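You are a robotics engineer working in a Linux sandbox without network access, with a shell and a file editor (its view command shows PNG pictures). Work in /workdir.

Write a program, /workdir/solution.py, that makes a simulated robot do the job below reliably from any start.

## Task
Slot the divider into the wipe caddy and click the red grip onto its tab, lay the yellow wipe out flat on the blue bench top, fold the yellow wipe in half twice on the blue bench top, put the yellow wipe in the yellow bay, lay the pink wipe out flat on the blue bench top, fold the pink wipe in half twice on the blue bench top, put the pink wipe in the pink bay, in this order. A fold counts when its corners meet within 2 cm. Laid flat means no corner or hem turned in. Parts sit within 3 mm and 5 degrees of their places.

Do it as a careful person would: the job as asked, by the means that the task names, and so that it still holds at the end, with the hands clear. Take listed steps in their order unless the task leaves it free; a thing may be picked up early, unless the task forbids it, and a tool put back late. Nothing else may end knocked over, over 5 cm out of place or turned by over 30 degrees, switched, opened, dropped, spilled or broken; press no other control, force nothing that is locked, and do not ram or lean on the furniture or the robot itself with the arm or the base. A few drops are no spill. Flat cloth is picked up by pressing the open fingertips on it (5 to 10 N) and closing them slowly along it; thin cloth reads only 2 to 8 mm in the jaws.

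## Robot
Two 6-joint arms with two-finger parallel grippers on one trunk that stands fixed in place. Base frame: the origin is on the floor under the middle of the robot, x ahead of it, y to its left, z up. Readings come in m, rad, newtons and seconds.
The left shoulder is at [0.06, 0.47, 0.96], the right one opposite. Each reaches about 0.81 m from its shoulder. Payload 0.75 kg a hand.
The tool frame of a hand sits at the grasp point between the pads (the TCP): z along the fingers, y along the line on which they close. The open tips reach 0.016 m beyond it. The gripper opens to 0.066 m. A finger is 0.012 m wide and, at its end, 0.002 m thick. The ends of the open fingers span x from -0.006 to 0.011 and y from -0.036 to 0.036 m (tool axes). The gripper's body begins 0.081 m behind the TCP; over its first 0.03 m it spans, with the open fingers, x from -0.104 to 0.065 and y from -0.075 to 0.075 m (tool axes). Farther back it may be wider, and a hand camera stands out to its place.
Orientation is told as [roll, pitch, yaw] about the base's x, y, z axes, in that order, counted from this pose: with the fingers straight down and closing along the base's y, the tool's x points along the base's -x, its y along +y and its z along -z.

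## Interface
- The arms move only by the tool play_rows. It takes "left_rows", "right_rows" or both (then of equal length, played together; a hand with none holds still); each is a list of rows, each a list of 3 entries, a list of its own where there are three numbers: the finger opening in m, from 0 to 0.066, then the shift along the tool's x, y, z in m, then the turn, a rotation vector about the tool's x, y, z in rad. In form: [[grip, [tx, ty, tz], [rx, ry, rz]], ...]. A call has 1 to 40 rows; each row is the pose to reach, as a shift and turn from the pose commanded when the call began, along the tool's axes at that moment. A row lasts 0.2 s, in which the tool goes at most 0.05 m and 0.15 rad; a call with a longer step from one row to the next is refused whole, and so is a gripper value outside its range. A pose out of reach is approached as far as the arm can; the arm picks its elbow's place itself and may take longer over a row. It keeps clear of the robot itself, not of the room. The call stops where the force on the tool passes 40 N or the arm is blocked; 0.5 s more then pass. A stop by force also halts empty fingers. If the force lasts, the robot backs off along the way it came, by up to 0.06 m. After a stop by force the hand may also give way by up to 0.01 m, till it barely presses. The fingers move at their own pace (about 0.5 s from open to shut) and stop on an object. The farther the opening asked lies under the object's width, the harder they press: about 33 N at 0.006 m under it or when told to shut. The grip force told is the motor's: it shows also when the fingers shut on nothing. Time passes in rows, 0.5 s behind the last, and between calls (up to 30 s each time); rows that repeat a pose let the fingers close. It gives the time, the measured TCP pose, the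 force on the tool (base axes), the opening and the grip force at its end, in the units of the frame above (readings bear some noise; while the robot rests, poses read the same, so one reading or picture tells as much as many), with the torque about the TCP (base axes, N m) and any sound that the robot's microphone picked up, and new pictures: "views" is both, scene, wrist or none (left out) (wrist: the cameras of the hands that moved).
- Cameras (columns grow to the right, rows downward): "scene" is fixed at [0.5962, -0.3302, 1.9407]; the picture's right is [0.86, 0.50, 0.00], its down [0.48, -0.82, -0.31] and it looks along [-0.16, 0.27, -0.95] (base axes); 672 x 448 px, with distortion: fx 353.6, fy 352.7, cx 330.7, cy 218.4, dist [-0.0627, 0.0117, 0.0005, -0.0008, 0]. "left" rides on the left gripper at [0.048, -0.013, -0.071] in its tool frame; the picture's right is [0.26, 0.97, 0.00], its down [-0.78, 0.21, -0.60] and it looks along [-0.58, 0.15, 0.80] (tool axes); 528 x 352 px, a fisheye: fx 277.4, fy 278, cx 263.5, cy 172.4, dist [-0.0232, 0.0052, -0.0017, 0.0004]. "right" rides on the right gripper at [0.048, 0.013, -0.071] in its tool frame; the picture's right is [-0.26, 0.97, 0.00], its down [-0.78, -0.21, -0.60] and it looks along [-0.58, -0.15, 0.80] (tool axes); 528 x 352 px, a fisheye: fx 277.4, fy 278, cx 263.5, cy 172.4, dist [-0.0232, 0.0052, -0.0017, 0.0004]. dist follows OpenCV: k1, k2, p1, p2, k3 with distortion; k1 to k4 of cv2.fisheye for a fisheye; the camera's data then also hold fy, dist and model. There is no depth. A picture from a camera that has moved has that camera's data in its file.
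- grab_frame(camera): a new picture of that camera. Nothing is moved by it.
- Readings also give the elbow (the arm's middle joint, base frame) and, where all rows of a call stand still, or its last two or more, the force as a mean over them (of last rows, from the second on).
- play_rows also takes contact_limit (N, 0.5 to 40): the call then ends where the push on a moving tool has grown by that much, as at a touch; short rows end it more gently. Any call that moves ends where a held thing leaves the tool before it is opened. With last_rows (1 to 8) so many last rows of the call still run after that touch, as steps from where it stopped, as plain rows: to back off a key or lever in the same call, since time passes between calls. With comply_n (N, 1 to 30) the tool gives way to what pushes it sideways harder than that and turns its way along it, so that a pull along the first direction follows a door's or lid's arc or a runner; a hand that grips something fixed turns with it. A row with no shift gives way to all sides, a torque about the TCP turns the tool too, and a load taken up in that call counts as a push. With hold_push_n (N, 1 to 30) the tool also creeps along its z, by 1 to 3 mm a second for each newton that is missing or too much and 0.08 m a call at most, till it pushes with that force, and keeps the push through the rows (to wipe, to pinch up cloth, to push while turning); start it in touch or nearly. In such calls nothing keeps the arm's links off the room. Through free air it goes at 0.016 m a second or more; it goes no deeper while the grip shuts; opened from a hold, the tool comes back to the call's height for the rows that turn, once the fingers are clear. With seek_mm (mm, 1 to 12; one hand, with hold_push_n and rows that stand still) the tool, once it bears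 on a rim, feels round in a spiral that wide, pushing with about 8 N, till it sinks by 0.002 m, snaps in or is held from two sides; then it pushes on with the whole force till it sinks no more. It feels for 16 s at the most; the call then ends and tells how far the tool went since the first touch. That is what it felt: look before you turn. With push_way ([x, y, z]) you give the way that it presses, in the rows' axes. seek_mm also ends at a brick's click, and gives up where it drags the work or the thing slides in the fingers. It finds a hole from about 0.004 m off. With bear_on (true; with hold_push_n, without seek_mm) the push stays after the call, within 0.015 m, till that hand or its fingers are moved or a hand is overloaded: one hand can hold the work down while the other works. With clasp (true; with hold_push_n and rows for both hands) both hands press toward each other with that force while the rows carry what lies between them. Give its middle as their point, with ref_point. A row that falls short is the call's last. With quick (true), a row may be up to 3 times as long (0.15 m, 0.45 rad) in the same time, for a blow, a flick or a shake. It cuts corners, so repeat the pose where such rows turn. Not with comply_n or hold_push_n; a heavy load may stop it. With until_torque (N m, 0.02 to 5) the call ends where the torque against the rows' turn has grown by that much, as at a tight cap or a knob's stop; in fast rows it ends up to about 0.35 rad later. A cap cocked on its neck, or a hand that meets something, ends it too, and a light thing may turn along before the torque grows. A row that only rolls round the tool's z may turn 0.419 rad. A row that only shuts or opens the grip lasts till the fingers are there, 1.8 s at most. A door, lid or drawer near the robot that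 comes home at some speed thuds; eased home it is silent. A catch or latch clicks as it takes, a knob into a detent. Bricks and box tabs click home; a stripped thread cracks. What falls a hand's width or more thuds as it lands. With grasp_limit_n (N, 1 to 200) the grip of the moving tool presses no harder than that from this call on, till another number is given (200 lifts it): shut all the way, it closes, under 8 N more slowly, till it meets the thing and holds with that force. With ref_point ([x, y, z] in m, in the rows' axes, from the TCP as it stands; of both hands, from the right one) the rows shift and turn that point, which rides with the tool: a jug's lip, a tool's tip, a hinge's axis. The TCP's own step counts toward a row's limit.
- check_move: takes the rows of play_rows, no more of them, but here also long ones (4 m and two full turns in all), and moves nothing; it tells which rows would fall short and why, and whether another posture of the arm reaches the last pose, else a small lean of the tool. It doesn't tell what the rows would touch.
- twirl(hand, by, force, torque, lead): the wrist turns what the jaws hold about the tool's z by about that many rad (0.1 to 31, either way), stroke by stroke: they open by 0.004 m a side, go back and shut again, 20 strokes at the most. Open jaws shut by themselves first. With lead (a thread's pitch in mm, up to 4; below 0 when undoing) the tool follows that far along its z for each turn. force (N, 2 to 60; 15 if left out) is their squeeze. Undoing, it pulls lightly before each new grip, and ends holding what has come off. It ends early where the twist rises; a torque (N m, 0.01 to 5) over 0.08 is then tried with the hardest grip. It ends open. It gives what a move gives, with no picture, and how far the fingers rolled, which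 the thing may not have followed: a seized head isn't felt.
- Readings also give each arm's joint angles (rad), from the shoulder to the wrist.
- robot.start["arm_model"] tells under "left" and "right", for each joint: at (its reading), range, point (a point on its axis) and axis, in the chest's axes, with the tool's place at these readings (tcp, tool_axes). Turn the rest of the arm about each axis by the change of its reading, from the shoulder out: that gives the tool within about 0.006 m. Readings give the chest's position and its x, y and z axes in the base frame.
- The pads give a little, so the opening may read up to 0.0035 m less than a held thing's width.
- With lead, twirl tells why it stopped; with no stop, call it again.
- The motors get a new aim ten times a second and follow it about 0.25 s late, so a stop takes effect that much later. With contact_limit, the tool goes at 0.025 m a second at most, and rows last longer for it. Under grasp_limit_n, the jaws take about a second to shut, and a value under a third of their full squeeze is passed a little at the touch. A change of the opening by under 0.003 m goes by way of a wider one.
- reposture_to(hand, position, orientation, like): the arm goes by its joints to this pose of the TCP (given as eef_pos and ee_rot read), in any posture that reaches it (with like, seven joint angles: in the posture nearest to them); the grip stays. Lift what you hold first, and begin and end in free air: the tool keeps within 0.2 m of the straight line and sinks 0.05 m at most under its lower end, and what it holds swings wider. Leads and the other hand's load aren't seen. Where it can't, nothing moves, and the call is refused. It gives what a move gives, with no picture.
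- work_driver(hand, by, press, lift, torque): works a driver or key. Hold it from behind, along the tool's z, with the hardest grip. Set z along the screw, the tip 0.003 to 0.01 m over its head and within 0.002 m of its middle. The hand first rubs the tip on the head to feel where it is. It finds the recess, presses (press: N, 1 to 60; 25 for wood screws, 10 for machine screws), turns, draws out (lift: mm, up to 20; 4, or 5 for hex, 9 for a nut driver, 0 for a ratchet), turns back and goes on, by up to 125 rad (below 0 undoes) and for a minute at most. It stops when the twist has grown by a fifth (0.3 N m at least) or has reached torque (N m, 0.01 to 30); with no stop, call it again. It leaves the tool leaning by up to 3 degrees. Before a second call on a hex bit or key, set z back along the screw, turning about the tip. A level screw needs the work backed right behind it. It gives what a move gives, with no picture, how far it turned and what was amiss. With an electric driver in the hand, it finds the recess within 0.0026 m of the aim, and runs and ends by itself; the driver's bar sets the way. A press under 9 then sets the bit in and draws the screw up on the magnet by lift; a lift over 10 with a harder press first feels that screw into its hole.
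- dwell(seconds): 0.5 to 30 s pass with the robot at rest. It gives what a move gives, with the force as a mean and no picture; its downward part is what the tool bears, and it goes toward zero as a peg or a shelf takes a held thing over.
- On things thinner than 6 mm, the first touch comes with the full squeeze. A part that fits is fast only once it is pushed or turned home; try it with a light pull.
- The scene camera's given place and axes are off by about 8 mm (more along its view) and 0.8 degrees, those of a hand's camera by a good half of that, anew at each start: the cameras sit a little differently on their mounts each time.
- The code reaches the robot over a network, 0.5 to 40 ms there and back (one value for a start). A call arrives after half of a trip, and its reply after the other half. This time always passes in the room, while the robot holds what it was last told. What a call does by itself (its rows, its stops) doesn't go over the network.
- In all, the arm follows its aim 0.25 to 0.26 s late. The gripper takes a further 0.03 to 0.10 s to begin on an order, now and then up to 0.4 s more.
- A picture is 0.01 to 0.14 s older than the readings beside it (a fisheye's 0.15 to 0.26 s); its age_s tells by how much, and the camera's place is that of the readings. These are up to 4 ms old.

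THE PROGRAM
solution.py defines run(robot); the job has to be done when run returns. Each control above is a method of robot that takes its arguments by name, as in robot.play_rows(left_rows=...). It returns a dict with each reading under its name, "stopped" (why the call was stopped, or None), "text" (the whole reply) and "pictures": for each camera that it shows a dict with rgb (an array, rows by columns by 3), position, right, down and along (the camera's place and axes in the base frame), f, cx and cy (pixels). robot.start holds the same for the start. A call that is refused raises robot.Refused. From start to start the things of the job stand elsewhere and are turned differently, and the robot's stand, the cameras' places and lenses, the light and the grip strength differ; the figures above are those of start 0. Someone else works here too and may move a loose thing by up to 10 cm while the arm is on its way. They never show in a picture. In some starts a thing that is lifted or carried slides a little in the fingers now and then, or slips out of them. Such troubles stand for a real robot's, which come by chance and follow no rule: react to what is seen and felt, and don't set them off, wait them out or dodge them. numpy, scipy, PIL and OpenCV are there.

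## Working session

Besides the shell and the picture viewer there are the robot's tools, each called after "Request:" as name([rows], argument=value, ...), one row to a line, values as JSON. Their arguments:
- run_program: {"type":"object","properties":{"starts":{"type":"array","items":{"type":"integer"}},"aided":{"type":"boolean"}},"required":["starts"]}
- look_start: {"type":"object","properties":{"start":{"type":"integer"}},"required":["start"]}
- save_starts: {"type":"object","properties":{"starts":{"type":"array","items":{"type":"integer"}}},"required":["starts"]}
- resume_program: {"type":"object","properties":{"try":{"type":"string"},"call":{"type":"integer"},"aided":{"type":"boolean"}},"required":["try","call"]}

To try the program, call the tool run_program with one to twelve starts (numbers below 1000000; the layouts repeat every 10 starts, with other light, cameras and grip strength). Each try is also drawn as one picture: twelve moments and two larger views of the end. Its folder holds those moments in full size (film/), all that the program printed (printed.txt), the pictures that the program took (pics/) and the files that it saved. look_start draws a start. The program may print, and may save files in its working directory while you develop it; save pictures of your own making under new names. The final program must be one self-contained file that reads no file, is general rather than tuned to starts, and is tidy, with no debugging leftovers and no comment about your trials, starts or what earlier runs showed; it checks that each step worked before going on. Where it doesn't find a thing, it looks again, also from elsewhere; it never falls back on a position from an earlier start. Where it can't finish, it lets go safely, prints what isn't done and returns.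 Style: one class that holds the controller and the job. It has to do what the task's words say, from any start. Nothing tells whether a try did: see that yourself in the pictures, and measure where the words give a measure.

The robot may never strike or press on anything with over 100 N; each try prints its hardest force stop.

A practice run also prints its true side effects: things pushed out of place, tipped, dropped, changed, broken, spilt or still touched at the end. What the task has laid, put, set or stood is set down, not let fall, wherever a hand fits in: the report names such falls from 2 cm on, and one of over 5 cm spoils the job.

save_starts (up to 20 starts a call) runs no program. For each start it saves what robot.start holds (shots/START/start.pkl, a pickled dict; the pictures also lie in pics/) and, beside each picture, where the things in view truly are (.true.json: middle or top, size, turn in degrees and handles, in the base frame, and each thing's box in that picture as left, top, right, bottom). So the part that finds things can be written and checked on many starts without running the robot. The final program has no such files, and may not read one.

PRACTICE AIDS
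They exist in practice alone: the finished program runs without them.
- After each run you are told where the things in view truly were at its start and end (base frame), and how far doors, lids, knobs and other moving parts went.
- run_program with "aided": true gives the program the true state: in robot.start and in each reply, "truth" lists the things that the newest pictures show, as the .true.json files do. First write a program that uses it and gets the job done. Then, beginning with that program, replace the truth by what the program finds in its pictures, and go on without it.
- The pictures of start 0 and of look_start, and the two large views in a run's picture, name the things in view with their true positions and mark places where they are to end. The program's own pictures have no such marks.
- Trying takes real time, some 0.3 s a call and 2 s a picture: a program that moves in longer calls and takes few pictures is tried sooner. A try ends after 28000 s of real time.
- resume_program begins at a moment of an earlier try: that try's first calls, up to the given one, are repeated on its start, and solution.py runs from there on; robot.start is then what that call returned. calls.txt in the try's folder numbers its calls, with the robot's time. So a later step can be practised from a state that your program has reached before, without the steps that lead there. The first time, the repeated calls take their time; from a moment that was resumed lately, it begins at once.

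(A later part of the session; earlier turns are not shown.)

```bash
cd /workdir; cat b.sh; wc -l dev/*.py; cat dev/const.py dev/geo.py
```

```text
#!/bin/bash
cd /workdir; ./build.sh core.py parts.py trays.py cloth.py spread.py fold.py "$@" harness.py dbg.py
    31 dev/base.py
   122 dev/cloth.py
    73 dev/cloth_old.py
    73 dev/const.py
   398 dev/core.py
    57 dev/dbg.py
    56 dev/exp1.py
   123 dev/exp10.py
    82 dev/exp11.py
    50 dev/exp2.py
    25 dev/exp3.py
    34 dev/exp4.py
    25 dev/exp5.py
     9 dev/exp6.py
     8 dev/exp7.py
    38 dev/exp8.py
    31 dev/exp9.py
   118 dev/expb.py
    62 dev/expf.py
    21 dev/expp.py
    69 dev/fold.py
   109 dev/geo.py
    93 dev/harness.py
    20 dev/multi.py
     6 dev/off.py
   135 dev/parts.py
     7 dev/pl.py
    73 dev/pvis.py
    49 dev/shape.py
    23 dev/sheet.py
    32 dev/show.py
   195 dev/spread.py
   156 dev/spread_old.py
    38 dev/t_cam.py
    12 dev/t_err.py
    28 dev/t_err2.py
    20 dev/t_err3.py
    27 dev/t_err4.py
    39 dev/t_finger.py
    17 dev/t_k.py
    20 dev/t_lag.py
    14 dev/t_span.py
    15 dev/t_tray.py
    18 dev/tools.py
    96 dev/trays.py
   303 dev/vis.py
  3050 total
"""Fits a divider and its grip into a wipe caddy, then spreads, folds and stows two wipes.

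The arms first calibrate themselves on the bench and the caddy. From then on all poses are
true poses in the base frame, in metres and radians.
"""
from itertools import takewhile
from types import SimpleNamespace

import cv2
import numpy as np
from scipy import ndimage
from scipy.optimize import least_squares
from scipy.spatial import KDTree
from scipy.spatial.transform import Rotation

HANDS = ("left", "right")
SIDE = {"left": 1, "right": -1}
OTHER = {"left": "right", "right": "left"}
TRIES = 4
UP = np.array([0.0, 0.0, 1.0])
DOWN = np.diag([-1.0, 1.0, -1.0])

# The arms. Joints: base, shoulder, elbow, forearm roll, wrist, tool roll.
REACH_MARGIN = 0.02
SAG = np.array([0.0, 0.015, 0.010, 0.0, 0.001, 0.0])
STICTION = np.array([0.003, 0.009, 0.008, 0.0015, 0.002, 0.004])
STIFFNESS = np.array([250.0, 250.0, 250.0, 80.0, 80.0, 50.0])
OPEN = 0.066
TIP = 0.016
FINGER_MIDDLE = 0.0027
# Straight edges of a finger (tool axes, y from its pad): one end, the other end, the way out.
FINGER_EDGES = np.array([[[-0.0021, 0.0, TIP], [-0.0146, 0.0034, -0.019], [-1, -1, 0]],
                         [[0.0075, 0.0, TIP], [-0.0021, 0.0, TIP], [0, -1, 1]],
                         [[0.0075, 0.0022, TIP], [0.0116, 0.0108, -0.004], [1, 1, 0]]])
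# Balls that cover a gripper (tool axes): x, y, z and radius.
HAND_BALLS = np.array([[0.002, -0.01, 0.0, 0.011], [0.002, 0.01, 0.0, 0.011], [0, -0.015, -0.024, 0.018],
                       [0, 0.015, -0.024, 0.018], [0, -0.03, -0.055, 0.025], [0, 0.03, -0.055, 0.025],
                       [0, -0.05, -0.09, 0.032], [0, 0.05, -0.09, 0.032], [-0.08, 0, -0.105, 0.034],
                       [0.042, 0, -0.085, 0.034], [0, 0, -0.145, 0.045], [0, 0, -0.2, 0.045]])
PLATFORM_X, PLATFORM_Z = 0.16, 0.83

# The things. The caddy's own x runs from the yellow bay to the pink one.
BENCH_Z = 0.74
BENCH_SIZE = (0.59, 1.29)
CADDY_SIZE = (0.40, 0.20)
CADDY_FLOOR = BENCH_Z + 0.004
CADDY_RIM = BENCH_Z + 0.04
LABEL_SIZE = (0.05, 0.13)
LABEL_X = {"yellow": -0.07, "pink": 0.13}
BAY_X = {"yellow": -0.10, "pink": 0.10}
REST_SIZE = (0.12, 0.044)
REST_SEAT = BENCH_Z + 0.006
GRIP_SIZE = (0.05, 0.018, 0.022)
DIVIDER_HEIGHT, TAB_HEIGHT = 0.048, 0.018
# The boxes of the two parts: middle and size, from the middle of the part's lower side.
DIVIDER = np.array([[[0, 0, DIVIDER_HEIGHT / 2], [0.192, 0.004, DIVIDER_HEIGHT]],
                    [[0, 0, DIVIDER_HEIGHT + TAB_HEIGHT / 2], [0.036, 0.004, TAB_HEIGHT]]])
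GRIP = np.array([[[0, 0, GRIP_SIZE[2] / 2], GRIP_SIZE]])
GRIP_SEAT = CADDY_FLOOR + 0.052
GRIP_TOP = GRIP_SEAT + GRIP_SIZE[2]
TRAY_SIZE = (0.24, 0.19)
TRAY_RIM = BENCH_Z + 0.025
WIPE = 0.29
WIPE_THICKNESS = 0.0022
PINCH_PUSH = 7.0
# Pinches across a border: how far the fingertips stand inside and outside it, and the step between them.
HEM = (0.025, 0.008, 0.002)
SPINE = (0.025, 0.012, 0.0045)

# The level map onto which pictures are drawn: its corner, its cells and their size.
MAP_CORNER = np.array([0.05, -0.80])
MAP_SHAPE = (450, 850)
CELL = 0.002


# ---------------------------------------------------------------- geometry

def unit(v):
    v = np.asarray(v, float)
    return v / max(np.linalg.norm(v), 1e-12)


def wrap(angle, period=2 * np.pi):
    return (angle + period / 2) % period - period / 2


def heading(v):
    return float(np.arctan2(v[1], v[0]))


def way(angle):
    return np.array([np.cos(angle), np.sin(angle), 0.0])


def at(xy, z):
    return np.array([xy[0], xy[1], z], float)


def between(rows, steps):
    """Rows of a table at fractional indices."""
    return np.stack([np.interp(steps, np.arange(len(rows)), column) for column in np.transpose(rows)], -1)


def turn(vector):
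    return cv2.Rodrigues(np.asarray(vector, float))[0]


def turn_of(matrix):
    return Rotation.from_matrix(matrix).as_rotvec()


def rot_z(a):
    c, s = np.cos(a), np.sin(a)
    return np.array([[c, -s, 0], [s, c, 0], [0, 0, 1.0]])


def rot_y(a):
    c, s = np.cos(a), np.sin(a)
    return np.array([[c, 0, s], [0, 1.0, 0], [-s, 0, c]])


def attitude(yaw, lean=0.0, toward=None):
    """Tool axes: turned by yaw, the fingertips leaning from straight down toward a heading."""
    toward = yaw if toward is None else toward
    return turn(lean * way(toward - np.pi / 2)) @ rot_z(yaw) @ DOWN


def from_rpy(angles):
    return Rotation.from_euler("xyz", angles).as_matrix() @ DOWN


def to_rpy(axes):
    return Rotation.from_matrix(axes @ DOWN).as_euler("xyz")


def camera_of(picture):
    """A picture's place and axes (columns: right, down, along)."""
    axes = np.column_stack([picture["right"], picture["down"], picture["along"]])
    u, _, vt = np.linalg.svd(axes)
    return np.array(picture["position"], float), u @ vt


def to_pixels(lens, local):
    """Pixels of points that are given in the camera's own axes."""
    local = np.asarray(local, float)
    x, y, z = local[..., 0], local[..., 1], local[..., 2]
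    k = lens["dist"]
    if lens["model"] == "fisheye":
        r = np.hypot(x, y) + 1e-12
        t = np.arctan2(r, z)
        t2 = np.minimum(t * t, 2.5)
        scale = t * (1 + t2 * (k[0] + t2 * (k[1] + t2 * (k[2] + t2 * k[3])))) / r
        u, v = x * scale, y * scale
    else:
        z = np.maximum(z, 1e-6)
        x, y = x / z, y / z
        r2 = np.minimum(x * x + y * y, 2.5)
        scale = 1 + r2 * (k[0] + r2 * (k[1] + r2 * k[4]))
        u = x * scale + 2 * k[2] * x * y + k[3] * (r2 + 2 * x * x)
        v = y * scale + k[2] * (r2 + 2 * y * y) + 2 * k[3] * x * y
    return np.stack([lens["f"] * u + lens["cx"], lens["fy"] * v + lens["cy"]], -1)


def to_rays(lens, pixels):
    """Unit rays of pixels, in the camera's own axes."""
    pixels = np.asarray(pixels, float)
    flat = pixels.reshape(-1, 2)
    k = np.asarray(lens["dist"], float)
    if lens["model"] == "fisheye":
        xy = (flat - [lens["cx"], lens["cy"]]) / [lens["f"], lens["fy"]]
        r = np.linalg.norm(xy, axis=1) + 1e-12
        t = r.copy()
        for _ in range(6):
            t2 = t * t
            t = r / (1 + t2 * (k[0] + t2 * (k[1] + t2 * (k[2] + t2 * k[3]))))
        rays = np.column_stack([xy * (np.sin(t) / r)[:, None], np.cos(t)])
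    else:
        matrix = np.array([[lens["f"], 0, lens["cx"]], [0, lens["fy"], lens["cy"]], [0, 0, 1.0]])
        xy = cv2.undistortPoints(flat[:, None], matrix, k)[:, 0]
        rays = np.column_stack([xy, np.ones(len(xy))])
        rays /= np.linalg.norm(rays, axis=1, keepdims=True)
    return rays.reshape(pixels.shape[:-1] + (3,))
```

```bash
cd /workdir; cat dev/core.py
```

```text
class WipeJob:
    """The controller of both arms, and the job."""

    def __init__(self, robot):
        self.robot = robot
        self.reply = start = robot.start
        points = {hand: np.array(start["arm_model"][hand]["point"]) for hand in HANDS}
        self.shoulder = {hand: start["chest position"] + points[hand][1] for hand in HANDS}
        chain = np.vstack([points["left"][[1, 3, 5]], start["arm_model"]["left"]["tcp"]])
        self.links = np.linalg.norm(np.diff(chain, axis=0), axis=1)
        self.offset = {hand: np.zeros(6) for hand in HANDS}
        self.lag = {hand: SAG.copy() for hand in HANDS}
        self.goal = {hand: self.read_joints(hand) for hand in HANDS}
        self.grip = {hand: OPEN for hand in HANDS}
        self.push = {hand: 0.0 for hand in HANDS}
        self.mount = {}
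        for hand in HANDS:
            position, axes = self.read_pose(hand)
            place, camera = camera_of(start["pictures"][hand])
            self.mount[hand] = axes.T @ (place - position), axes.T @ camera
        self.scene_pose = camera_of(start["pictures"]["scene"])
        self.caddy = self.bench = self.tab = self.wall = self.site = self.colour = None
        self.trays, self.homes, self.inward = {}, {}, {}
        self.snapped = False

    # ------------------------------------------------------------ kinematics

    def joints(self, hand, position, axes):
        """Joint angles for a tool pose; a pose out of reach gives the nearest that is not."""
        upper, fore, tool = self.links
        wrist = position - tool * axes[:, 2] - self.shoulder[hand]
        span = min(np.linalg.norm(wrist), upper + fore - 0.003)
        slope = np.arctan2(np.hypot(wrist[0], wrist[1]), wrist[2])
        lift = slope - np.arccos((upper ** 2 + span ** 2 - fore ** 2) / (2 * upper * span))
        forearm = slope + np.arccos((fore ** 2 + span ** 2 - upper ** 2) / (2 * fore * span))
        m = (rot_z(heading(wrist)) @ rot_y(forearm)).T @ axes
        roll = wrap(np.arctan2(m[1, 2], m[0, 2]), np.pi) if abs(m[1, 2]) > 1e-9 else 0.0
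        m = rot_z(-roll) @ m
        return np.array([heading(wrist), lift, forearm - lift, roll, np.arctan2(m[0, 2], m[2, 2]),
                         np.arctan2(m[1, 0], m[1, 1])])

    def forward(self, hand, q):
        upper, fore, tool = self.links
        forearm = rot_z(q[0]) @ rot_y(q[1] + q[2])
        axes = forearm @ rot_z(q[3]) @ rot_y(q[4]) @ rot_z(q[5])
        elbow = self.shoulder[hand] + upper * (rot_z(q[0]) @ rot_y(q[1]))[:, 2]
        return elbow + fore * forearm[:, 2] + tool * axes[:, 2], axes

    def reaches(self, hand, position, axes, margin=REACH_MARGIN):
        span = np.linalg.norm(position - self.links[2] * axes[:, 2] - self.shoulder[hand])
        if not 0.14 < span < self.links[0] + self.links[1] - margin:
            return False
        q = self.joints(hand, position, axes)
        return -1.5 < q[1] < 1.38 and abs(q[3]) < min(1.45, 0.01 + 4 * abs(q[4])) and -1.7 < q[4] < 2.05 and abs(q[5]) < 2.9

    def read_pose(self, hand):
        return np.array(self.reply[hand + "_eef_pos"]), from_rpy(self.reply[hand + "_ee_rot"])

    def read_joints(self, hand):
        q = self.joints(hand, *self.read_pose(hand))
        wrist = np.array(self.reply[hand + "_joint angles"][4:]) * [-SIDE[hand], 1, -SIDE[hand]]
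        return q if np.abs(q[3:] - wrist).max() < 0.01 else np.r_[q[:3], wrist]

    def pose(self, hand):
        """Where the tool truly is."""
        return self.forward(hand, self.read_joints(hand) + self.offset[hand])

    def target(self, hand):
        """Where the tool was last sent."""
        return self.forward(hand, self.goal[hand])

    def levers(self, hand, q):
        """How fast each joint raises the tool."""
        return np.array([self.forward(hand, q + step)[0][2] - self.forward(hand, q)[0][2] for step in 1e-5 * np.eye(6)]) / 1e-5

    def command(self, hand, state):
        """The pose to command for a state: the joints' goal, their lag and a downward push."""
        goal, lag, push = state[:6], state[6:12], state[12]
        strain = -push * self.levers(hand, goal) / STIFFNESS if push else 0.0
        return self.forward(hand, goal - self.offset[hand] - lag + strain)

    def aim(self, hand):
        """The pose that the robot holds as commanded."""
        return self.command(hand, np.r_[self.goal[hand], self.lag[hand], self.push[hand]])

    def opening(self, hand):
        return self.reply[hand + "_opening"]

    def bearing(self, hand, point):
        return heading(point - self.shoulder[hand])

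    def tip(self, hand):
        """Where the fingertips were last sent."""
        position, axes = self.target(hand)
        return position + TIP * axes[:, 2]

    def yaw(self, hand):
        """The tool's turn about the upright, were it not leaning."""
        axes = self.target(hand)[1]
        tilt = np.cross(axes[:, 2], -UP)
        return heading(turn(unit(tilt) * np.arccos(np.clip(-axes[2, 2], -1, 1))) @ -axes[:, 0])

    def stance(self, hand, tip, yaw, level=False, least=0.0, tilt=np.eye(3)):
        """The most upright pose with the fingertips at a point, or None; level keeps both equally high, but for tilt."""
        toward = self.bearing(hand, tip)
        if level:
            toward = yaw + np.pi * (np.cos(yaw - toward) < 0)
        for lean in np.arange(least, 0.85 if level else 1.6, 0.02):
            axes = tilt @ attitude(yaw, lean, toward)
            if self.reaches(hand, tip - TIP * axes[:, 2], axes):
                return tip - TIP * axes[:, 2], axes
        return None

    def balls(self, hand, pose):
        """Middles and radii of balls that cover the gripper and the forearm."""
        q = self.joints(hand, *pose)
        forearm = (rot_z(q[0]) @ rot_y(q[1] + q[2]))[:, 2]
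        middles = pose[0] + HAND_BALLS[:, :3] @ pose[1].T
        return np.vstack([middles, middles[-1] - np.outer([0.06, 0.12, 0.18], forearm)]), np.r_[HAND_BALLS[:, 3], [0.04] * 3]

    def boxes(self, but=None):
        """What stands in the hands' way: x, y and heading, size and top of each."""
        trays = [(pose, TRAY_SIZE, TRAY_RIM) for shade, pose in self.trays.items() if shade != but]
        return [(np.array([PLATFORM_X - 1, 0, 0]), (2, 2), PLATFORM_Z), (self.caddy, CADDY_SIZE, CADDY_RIM),
                (self.caddy, (GRIP_SIZE[1], GRIP_SIZE[0]), GRIP_TOP)] + trays

    def clearance(self, poses, but=None):
        """How much room there is between the two arms, and between them and the things round them."""
        balls = [self.balls(hand, pose) for hand, pose in poses.items()]
        middles, radii = map(np.concatenate, zip(*balls))
        room = min(np.min(np.hypot(outside(pose, size, middles), np.maximum(middles[:, 2] - top, 0)) - radii)
                   for pose, size, top in self.boxes(but))
        if len(balls) == 2:
            (a, ra), (b, rb) = balls
            room = min(room, np.min(np.linalg.norm(a[:, None] - b, axis=2) - ra[:, None] - rb))
        return room

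    # ------------------------------------------------------------ moving

    def lag_for(self, lag, motion):
        """The lag of the soft joints after they have been driven the given way."""
        low, high = SAG - STICTION, SAG + STICTION
        return np.where(motion > 0.0007, np.clip(lag, low - 0.012, low),
                        np.where(motion < -0.0007, np.clip(lag, high, high + 0.012), lag))

    def play(self, paths, grips=None, pushes=None, hold=0, **options):
        """Runs the hands through equally long lists of joint angles. Gives why it stopped, or None.

        grips and pushes give a hand's opening and downward force, for all rows or for each."""
        count = len(next(iter(paths.values())))
        states = {}
        for hand, path in paths.items():
            openings = np.broadcast_to((grips or {}).get(hand, self.grip[hand]), count)
            forces = np.broadcast_to((pushes or {}).get(hand, 0.0), count)
            states[hand] = [np.r_[self.goal[hand], self.lag[hand], self.push[hand], self.grip[hand]]]
            for goal, force, opening in zip(path, forces, openings):
                last = states[hand][-1]
                states[hand].append(np.r_[goal, self.lag_for(last[6:12], goal - last[:6]), force, opening])
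        steps = [0.0]
        for k in range(count):
            ends = [[self.command(hand, states[hand][k + i]) for i in (0, 1)] for hand in paths]
            parts = int(max(max(np.linalg.norm(b[0] - a[0]) / 0.046, np.linalg.norm(turn_of(a[1].T @ b[1])) / 0.14)
                            for a, b in ends)) + 1
            steps += [k + (i + 1) / parts for i in range(parts)]
        steps += [count] * hold
        for first in range(0, len(steps) - 1, 40):
            part = steps[first:first + 41]
            for hand in paths:
                origin, axes = self.aim(hand)
                rows = options[hand + "_rows"] = []
                for state in between(states[hand], part[1:]):
                    position, turned = self.command(hand, state)
                    rows.append([float(state[13]), (axes.T @ (position - origin)).tolist(),
                                 turn_of(axes.T @ turned).tolist()])
            self.reply = self.robot.play_rows(**options)
            self.snapped |= "snap" in self.reply["text"]
            for hand in paths:
                self.take_up(hand, between(states[hand], np.linspace(part[0], part[-1], 200)))
            if self.reply["stopped"]:
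                break
        return self.reply["stopped"]

    def take_up(self, hand, states):
        """Notes which command stands after a call that was to run through these states."""
        stopped, state = self.reply["stopped"], states[-1]
        if stopped:
            here = self.read_pose(hand)[0]
            state = min(states, key=lambda state: np.linalg.norm(self.command(hand, state)[0] - here))
            if "row's line" not in stopped:
                state = np.r_[self.read_joints(hand) + self.offset[hand], np.zeros(7), state[13]]
        elif hand + " hand out of reach" in self.reply["text"] \
                and np.linalg.norm(self.pose(hand)[0] - self.forward(hand, state[:6])[0]) > 0.008:
            state = np.r_[self.read_joints(hand) + self.offset[hand], state[6:]]
        self.goal[hand], self.lag[hand], self.push[hand], self.grip[hand] = state[:6], state[6:12], state[12], state[13]

    def glide(self, routes, speed=0.17, **options):
        """Moves the hands together along straight lines through equally long lists of poses."""
        poses = {hand: [self.target(hand)] + list(route) for hand, route in routes.items()}
        paths = {hand: [] for hand in routes}
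        for leg in range(len(next(iter(routes.values())))):
            legs = {hand: (p[leg], p[leg + 1][0] - p[leg][0], turn_of(p[leg][1].T @ p[leg + 1][1]))
                    for hand, p in poses.items()}
            count = int(np.ceil(max(max(np.linalg.norm(shift) / (0.2 * speed), np.linalg.norm(spin) / 0.11, 1)
                                    for _, shift, spin in legs.values()) - 0.01))
            for hand, ((position, axes), shift, spin) in legs.items():
                paths[hand] += [self.joints(hand, position + shift * t, axes @ turn(spin * t))
                                for t in np.arange(1, count + 1) / count]
        return self.play(paths, **options)

    def move(self, hand, position, axes=None, grip=None, **options):
        axes = self.target(hand)[1] if axes is None else axes
        grips = None if grip is None else {hand: grip}
        return self.glide({hand: [(np.asarray(position, float), axes)]}, grips=grips, **options)

    def shift(self, hand, by, **options):
        return self.move(hand, self.target(hand)[0] + by, **options)

    def swing(self, poses, floor=None, **options):
        """Moves the hands to their poses by their joints; between its ends the way stays above floor."""
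        def raised(hand, q, lowest):
            position, axes = self.forward(hand, q)
            arm = self.joints(hand, at(position, max(position[2], lowest)), axes)[:3]
            return np.r_[arm, q[3], q[4] + (q[1:3] - arm[1:3]).sum() * np.cos(q[3]), q[5]]

        ends = {hand: (self.goal[hand], self.joints(hand, *pose)) for hand, pose in poses.items()}
        count = int(max(np.abs((b - a) / [0.06, 0.08, 0.08, 0.12, 0.12, 0.12]).max() for a, b in ends.values())) + 1
        paths = {}
        for hand, (a, b) in ends.items():
            lowest = min(self.target(hand)[0][2], poses[hand][0][2]) if floor is None else floor
            paths[hand] = [raised(hand, q, lowest) for q in np.linspace(a, b, count + 1)] + [b]
        return self.play(paths, **options)

    def carry(self, routes, speed=0.15, lean=0.0, **options):
        """Takes the fingertips together through equally long lists of (x, y, z, yaw), leaning as needed."""
        marks = {hand: np.vstack([np.r_[self.tip(hand), self.yaw(hand)], route]) for hand, route in routes.items()}
        for hand, table in marks.items():
            bearings = np.array([self.bearing(hand, mark[:3]) for mark in table])
            table[:, 3] = bearings + wrap(table[:, 3] - bearings)
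        legs = np.max([np.maximum(np.linalg.norm(np.diff(table[:, :3], axis=0), axis=1) / (0.2 * speed),
                                  np.abs(np.diff(table[:, 3])) / 0.12) for table in marks.values()], 0)
        counts = np.maximum(np.ceil(legs - 0.01), 1)
        steps = np.concatenate([k + np.arange(1, count + 1) / count for k, count in enumerate(counts)])
        paths = {}
        for hand, table in marks.items():
            poses = [self.stance(hand, mark[:3], mark[3], least=lean) for mark in between(table, np.r_[0, steps])]
            if any(pose is None for pose in poses):
                raise RuntimeError("the %s hand cannot reach" % hand)
            rest = turn_of(self.target(hand)[1] @ poses[0][1].T)
            paths[hand] = []
            for k, (position, axes) in enumerate(poses[1:]):
                eased = turn(rest * max(0, 1 - (k + 1) / 10)) @ axes
                paths[hand].append(self.joints(hand, position + TIP * (axes - eased)[:, 2], eased))
        return self.play(paths, **options)

    def set_grip(self, grips, rows=1, hold=0, **options):
        """Takes the fingers evenly to these openings, over so many rows."""
        return self.play({hand: [self.goal[hand]] * rows for hand in grips}, hold=hold, grips={
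            hand: np.linspace(self.grip[hand], end, rows + 1)[1:] for hand, end in grips.items()},
            pushes=dict(self.push), **options)

    def anchor(self, hand):
        """Makes the robot's command equal to the tracked one again; only in free air."""
        position, axes = self.aim(hand)
        try:
            self.reply = self.robot.reposture_to(hand=hand, position=position.tolist(), orientation=to_rpy(axes).tolist())
        except self.robot.Refused:
            self.goal[hand] = self.read_joints(hand) + self.offset[hand]

    def park(self, hands=HANDS, aside=0.0):
        """Takes the hands out of the scene camera's way."""
        poses = {hand: (self.shoulder[hand] + [0.19 - aside / 2, (0.08 + aside) * SIDE[hand], 0.08], attitude(0.4 * SIDE[hand]))
                 for hand in hands}
        poses = {hand: pose for hand, pose in poses.items() if np.linalg.norm(pose[0] - self.target(hand)[0]) > 0.02}
        if poses:
            self.swing(poses)

    # ------------------------------------------------------------ looking

    def look(self, camera):
        """A new view with the calibrated pose of its camera; a hand should have come to rest."""
        view = make_view(self.robot.grab_frame(camera=camera)["pictures"][camera])
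        if camera == "scene":
            view.place, view.axes = self.scene_pose
        else:
            view.joints = self.read_joints(camera)
            view.place, view.axes = self.camera_pose(camera, view.joints, self.offset[camera], self.mount[camera])
        return view

    def camera_pose(self, hand, q, offset, mount):
        position, axes = self.forward(hand, q + offset)
        return position + axes @ mount[0], axes @ mount[1]

    def fit_caddy(self, view, caddy):
        """The caddy's pose fitted to its edges in a view, or None where too few of them are seen."""
        for reach, scale in ((9, 3), (4, 1)):
            edges = furniture_edges(view, caddy, self.bench, reach, bench_too=False)
            if len(edges[0]) < 25:
                return None
            fit = least_squares(lambda pose: furniture_misfit(view, view.place, view.axes, pose, self.bench, edges),
                                caddy, x_scale=[1, 1, 5], loss="cauchy", f_scale=scale, max_nfev=12)
            caddy = fit.x
        log('fit_caddy', len(edges[0]), np.sum(np.abs(fit.fun) < 1), (1000 * (caddy - self.caddy)).round(1))  # dev
        return caddy if np.sum(np.abs(fit.fun) < 1) > max(20, 0.5 * len(fit.fun)) else None

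    def overview(self):
        """A scene picture with both arms out of the way, in which the caddy is found."""
        for attempt in range(4):
            self.park(aside=0.05 * attempt)
            view = self.look("scene")
            caddy = find_caddy(view)
            if caddy is not None:
                return view, caddy
        raise RuntimeError("the caddy was not found")

    def survey(self):
        """Takes an overview and notes the caddy's place if it has been moved."""
        view, caddy = self.overview()
        fitted = self.fit_caddy(view, caddy)
        caddy = caddy if fitted is None else fitted
        if apart(caddy, self.caddy) > 0.003:
            self.caddy = caddy
        return view

    def calibration_poses(self, hand):
        """Varied poses from which a hand sees the labels and the edges of the bench."""
        if hand == "right":
            spots = [(-0.10, 0.0, 0.21, 0.0, 0.0), (-0.02, -0.08, 0.15, 1.3, 0.0), (-0.14, -0.04, 0.12, 0.3, 0.3),
                     (-0.03, 0.08, 0.15, -1.3, 0.1), (-0.10, 0.22, 0.17, -0.7, 0.5)]
        else:
            spots = [(-0.10, 0.25, 0.21, -0.9, 0.2), (-0.13, 0.16, 0.14, -0.4, 0.5), (0.02, 0.30, 0.15, -1.7, 0.3),
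                     (-0.12, 0.42, 0.24, -1.1, 0.0)]
        for x, y, height, yaw, lean in spots:
            position = placed(self.caddy, [x, y, BENCH_Z + height])
            for more in np.arange(0, 0.8, 0.05):
                axes = attitude(self.caddy[2] + yaw, lean + more, self.bearing(hand, position))
                if self.reaches(hand, position, axes, 0.02):
                    yield position, axes
                    break

    def calibrate(self):
        """Fits the joint offsets, the cameras' mounts and the furniture's place to pictures of it.

        Gives whether the caddy has stood still meanwhile."""
        scene, self.caddy = self.overview()
        self.bench = find_bench(scene)
        first = dict(self.mount), self.scene_pose, np.r_[self.caddy, self.bench]
        arm_spread = [0.03, 0.012, 0.012, 0.08, 0.04, 0.06] + [0.004] * 3 + [0.008] * 3
        spread = np.array(arm_spread * 2 + [0.008] * 3 + [0.012] * 3 + [0.05] * 6)
        shots = [("scene", scene)]

        def unpack(x):
            arms = {hand: (part[:6], (first[0][hand][0] + part[6:9], turn(part[9:]) @ first[0][hand][1]))
                    for hand, part in zip(HANDS, (x[:12], x[12:24]))}
            return arms, (first[1][0] + x[24:27], turn(x[27:30]) @ first[1][1]), first[2] + x[30:]

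        def misfit(x, scale):
            arms, scene_pose, furniture = unpack(x)
            errors = []
            for camera, view in shots:
                pose = scene_pose if camera == "scene" else self.camera_pose(camera, view.joints, *arms[camera])
                errors.append(furniture_misfit(view, *pose, furniture[:3], furniture[3:], view.edges)
                              * (3 if camera == "scene" else 1))
                if camera != "scene":
                    (place, axes), (seen, points, alongs) = arms[camera][1], view.fingers
                    errors.append(line_misfit(view, place, seen @ axes.T, points, alongs))
            errors = np.concatenate(errors) / scale
            return np.r_[0.3 * np.sign(errors) * np.sqrt(np.log1p(errors ** 2)), x / spread]

        def refit(x, views, rounds):
            for reach, scale in rounds:
                for camera, view in views:
                    view.edges = furniture_edges(view, self.caddy, self.bench, reach)
                    if camera != "scene":
                        view.fingers = finger_edges(view, self.mount[camera], 18 if reach > 10 else reach)
                x = least_squares(misfit, x, args=(scale,), x_scale=spread, max_nfev=6).x
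                arms, self.scene_pose, furniture = unpack(x)
                self.caddy, self.bench = furniture[:3], furniture[3:]
                for hand in HANDS:
                    self.goal[hand] = self.goal[hand] + arms[hand][0] - self.offset[hand]
                    self.offset[hand], self.mount[hand] = arms[hand]
                for camera, view in shots:
                    view.place, view.axes = self.scene_pose if camera == "scene" \
                        else self.camera_pose(camera, view.joints, *arms[camera])
            return x

        x = refit(np.zeros(36), shots, ((6, 6), (3, 2)))
        for hand in HANDS[::-1]:
            for pose in self.calibration_poses(hand):
                self.swing({hand: pose}, hold=2)
                view = self.look(hand)
                view.axes = view.axes @ best_turn(view, self.caddy, self.bench)
                shots.append((hand, view))
                x = refit(x, shots[-1:], ((14, 4), (5, 1.5)))
            self.park([hand])
        refit(x, shots, ((5, 1.5), (3, 1.0)))
        return apart(find_caddy(scene), self.overview()[1]) < 0.006
```

```bash
cd /workdir; cat dev/cloth.py dev/shape.py
```

```text
    # ------------------------------------------------------------ holding a wipe

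    def wipe_mask(self, view, z=BENCH_Z + WIPE_THICKNESS):
        """Where the wipe covers the level map, or None."""
        label = placed(self.caddy, rectangle([LABEL_X[self.colour], 0, 0], *np.add(LABEL_SIZE, 0.03)))
        mask = to_map(view, getattr(view, self.colour), z) & ~map_polygon(label)
        found = blobs(shrunk(grown(mask & map_polygon(outline_of(self.bench, np.add(BENCH_SIZE, 0.1))), 1), 1), 800)
        return ndimage.binary_fill_holes(found[0]) if found else None

    def wipe_shape(self):
        """The four-sided figure that the wipe makes on the bench, seen with both arms away; or None."""
        self.park()
        mask = self.wipe_mask(self.look("scene"))
        quad = None if mask is None else quad_of(mask)
        report(self, quad)  # dev
        return quad

    def holds(self, *hands):
        return all(self.grip[hand] == 0 and self.opening(hand) > 0.0005 for hand in hands)

    def sight_corner(self, hand, corner, ahead, aside, layers):
        """Where a hand's camera sees the corner that is expected at a point.

        The wipe ends there toward the two directions ahead and aside."""
        def border(start, along, across, offsets):
            steps = np.arange(-0.04, 0.04, 0.0005)
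            pixels = project(view, start + offsets[:, None, None] * across + steps[:, None] * along)
            cloth, bare = (sample(mask, pixels) > 0.5 for mask in (getattr(view, self.colour), view.blue))
            ends = cloth[:, :-7] & ~cloth[:, 1:-6] & bare[:, 7:]
            found = [steps[np.flatnonzero(line)[-1]] for line in ends if line.any()]
            return np.median(found) if len(found) > 2 else None

        view, corner = self.look(hand), at(corner, BENCH_Z + layers * WIPE_THICKNESS)
        beyond = border(corner, ahead, aside, np.arange(-0.045, -0.014, 0.003))
        if beyond is None:
            raise RuntimeError("the wipe's corner is not where it was")
        beside = border(corner + beyond * ahead, aside, ahead, np.arange(-0.026, -0.007, 0.002))
        seen = corner + beyond * ahead + (beside or 0.0) * aside
        log('corner', hand, round(1000 * beyond), beside and round(1000 * beside), 'truth', nearest(self, seen))  # dev
        return seen

    def pinch_pose(self, hand, point, out, yaw, style, lean=0.0):
        """The pose with one fingertip on the wipe, inset from a point of its border, and one on the bench; or None."""
        inset, gap, step = style
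        middle = at(point, BENCH_Z + step / 2 - 0.0006) + (gap - inset) / 2 * way(out)
        return self.stance(hand, middle, yaw, True, lean, turn(step / (inset + gap) * way(out + np.pi / 2)))

    def hover(self, poses, height=0.045):
        """Brings the open hands over their poses, ready to look."""
        if any(pose is None for pose in poses.values()):
            raise RuntimeError("the wipe is out of reach")
        self.swing({hand: (position + height * UP, axes) for hand, (position, axes) in poses.items()},
                   grips=dict.fromkeys(poses, OPEN), floor=GRIP_TOP + 0.04)
        for hand in poses:
            self.anchor(hand)

    def pinch(self, poses, width, outs=None):
        """Presses the open fingertips on the wipe, closes them slowly and lifts a little.

        With outs, only the finger that stands toward that heading moves."""
        if any(pose is None for pose in poses.values()):
            raise RuntimeError("the wipe is out of reach")
        self.glide({hand: [(position + 0.03 * UP, axes), (position, axes)] for hand, (position, axes) in poses.items()},
                   grips=dict.fromkeys(poses, width), pushes=dict.fromkeys(poses, 2.0), speed=0.06, hold=1)
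        high = {hand: self.pose(hand)[0][2] - poses[hand][0][2] for hand in poses}
        log('down', {h: ((1000 * (self.pose(h)[0] - poses[h][0])).round(1).tolist(), np.arccos(-poses[h][1][2, 2]).round(2)) for h in poses})  # dev
        if max(high.values()) > 0.016:
            raise RuntimeError("the fingers have met something")
        pushes = {hand: PINCH_PUSH - high[hand] / np.sum(self.levers(hand, self.goal[hand]) ** 2 / STIFFNESS) for hand in poses}
        self.play({hand: [self.goal[hand]] for hand in poses}, pushes=pushes, hold=1)
        steps = np.linspace(0, 1, 7)[1:]
        slides = {hand: width / 2 * way(outs[hand]) if outs else 0.0 for hand in poses}
        self.play({hand: [self.joints(hand, position - t * slides[hand], axes) for t in steps]
                   for hand, (position, axes) in poses.items()},
                  grips=dict.fromkeys(poses, width * (1 - steps)), pushes=pushes, hold=1)
        self.glide({hand: [(position - 1.2 * slides[hand] + 0.015 * UP, axes)] for hand, (position, axes) in poses.items()},
                   speed=0.06, hold=1)
        log('pinched', [self.opening(h) for h in poses])  # dev
        self.check_hold(*poses)

    def check_hold(self, *hands):
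        if not self.holds(*hands):
            raise RuntimeError("the wipe is not in the fingers")

    def leaning(self, hand, tip, axes):
        """The pose with the fingertips at a point, leaning from these axes no more than the arm's reach needs."""
        for lean in np.arange(0, 1.0, 0.02):
            leant = turn(lean * way(self.bearing(hand, tip) - np.pi / 2)) @ axes
            if self.reaches(hand, tip - TIP * leant[:, 2], leant, 0.01):
                return tip - TIP * leant[:, 2], leant
        raise RuntimeError("the %s hand cannot reach" % hand)

    def lead(self, routes, axes, speed=0.1, **options):
        """Takes the wipe through equally long lists of points for the fingertips, each tool with its axes."""
        self.glide({hand: [self.leaning(hand, tip, axes[hand]) for tip in route] for hand, route in routes.items()},
                   speed=speed, **options)
        self.check_hold(*routes)

    def let_go(self, outs, width=0.04, stroke=0.024):
        """Opens the fingers away from what they hold and lifts them so that it tips over toward these headings."""
        tips, axes = {hand: self.tip(hand) for hand in outs}, {hand: self.target(hand)[1] for hand in outs}
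        steps = np.linspace(0, 1, 4)[1:]
        self.play({hand: [self.joints(hand, *self.leaning(hand, tips[hand] + t * width / 2 * way(outs[hand]), axes[hand]))
                          for t in steps] for hand in outs}, grips=dict.fromkeys(outs, 0.003 + width * steps), hold=1)
        self.glide({hand: [self.leaning(hand, tips[hand] + (width / 2 + ahead) * way(outs[hand]) + up * UP, axes[hand])
                           for ahead, up in ((0.004, 0.008), (stroke, 0.012), (stroke, 0.09))] for hand in outs}, speed=0.06)

    def put_down(self):
        """Lowers the wipe onto the free part of the bench, if a hand still has it, and takes both hands away."""
        for hand in sorted(HANDS, key=self.holds):
            self.release(hand)

    def release(self, hand):
        tip = self.tip(hand)
        if self.holds(hand) and not self.holds(OTHER[hand]) and tip[2] > BENCH_Z + 0.03:
            middle = self.site + [0.1, 0.04 * SIDE[hand], 0]
            self.carry({hand: [np.r_[at(point, z), self.bearing(hand, middle)] for point, z in (
                (tip, max(tip[2], BENCH_Z + 0.36)), (middle, BENCH_Z + 0.36), (middle, BENCH_Z + 0.03))]})
        self.set_grip({hand: max(0.03, self.grip[hand])}, rows=2)
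        self.move(hand, *self.leaning(hand, at(self.tip(hand), max(self.tip(hand)[2] + 0.03, GRIP_TOP + 0.04)), self.target(hand)[1]))
        self.park([hand])


# ---------------------------------------------------------------- the shape of a wipe

def border_of(mask):
    """Evenly spaced points, counter-clockwise, round the largest part of a map mask."""
    cells = max(cv2.findContours(np.uint8(mask), cv2.RETR_EXTERNAL, cv2.CHAIN_APPROX_NONE)[0], key=len)[:, 0, ::-1]
    points = ndimage.gaussian_filter1d(map_points(np.vstack([cells, cells[:1]])), 1.0, axis=0, mode="wrap")
    run = np.r_[0, np.cumsum(np.linalg.norm(np.diff(points, axis=0), axis=1))]
    points = between(points, np.interp(np.arange(0, run[-1], CELL), run, np.arange(len(run))))
    return points if np.cross(points, np.roll(points, -1, 0))[:, 2].sum() > 0 else points[::-1]


def tips_of(mask, arm=14):
    """The pointed places of an outline, counter-clockwise: each with its point, way out and angle."""
    border = border_of(mask)
    back, ahead = (np.roll(border, side * arm, 0) - np.roll(border, side * 3, 0) for side in (1, -1))
    angles = np.arctan2(np.cross(ahead, back)[:, 2], np.sum(ahead * back, 1)) % (2 * np.pi)
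    chords = np.linalg.norm(np.roll(border, arm, 0) - np.roll(border, -arm, 0), axis=1) + (angles > np.pi)
    return [SimpleNamespace(point=border[k], index=k, angle=angles[k], out=heading(-unit(back[k]) - unit(ahead[k])))
            for k in np.flatnonzero((chords == ndimage.minimum_filter1d(chords, arm + 1, mode="wrap")) & (angles < 2.5))]


def quad_of(mask):
    """The four-sided figure that fits an outline best, or None.

    Its corners run counter-clockwise from the near right one. gaps tells how far the outline
    stays from each corner, and bends how far it strays from the side that begins there."""
    border = border_of(mask)
    middle, length, width, yaw = box_of(border)
    corners = rectangle(middle, length, width, yaw)
    corners = np.roll(corners, -np.argmin(corners[:, 0] + corners[:, 1]), 0)
    for _ in range(3):
        sides = np.roll(corners, -1, 0) - corners
        lengths = np.linalg.norm(sides, axis=1)
        along = np.einsum("nkc,kc->nk", border[:, None] - corners, sides) / lengths
        off = np.abs(np.cross(border[:, None] - corners, sides)[..., 2]) / lengths
        owned = (np.argmin(off, 1)[:, None] == np.arange(4)) & (along > 0.028) & (along < lengths - 0.028)
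        if owned.sum(0).min() < 15:
            return None
        lines = [cv2.fitLine(np.float32(border[own, :2]), cv2.DIST_L1, 0, 1e-4, 1e-3)[:, 0] for own in owned.T]
        lines = np.array([[dy, -dx, dx * y - dy * x] for dx, dy, x, y in lines], float)
        meets = np.cross(np.roll(lines, 1, 0), lines)
        if np.abs(meets[:, 2]).min() < 0.5:
            return None
        corners = np.c_[meets[:, :2] / meets[:, 2:], border[:4, 2]]
    return SimpleNamespace(corners=corners, sides=np.linalg.norm(np.roll(corners, -1, 0) - corners, axis=1),
                           gaps=np.linalg.norm(border[:, None] - corners, axis=2).min(0), bends=np.where(owned, off, 0).max(0),
                           outs=[heading(unit(corners[k] - corners[k - 1]) + unit(corners[k] - corners[k - 3])) for k in range(4)])
```

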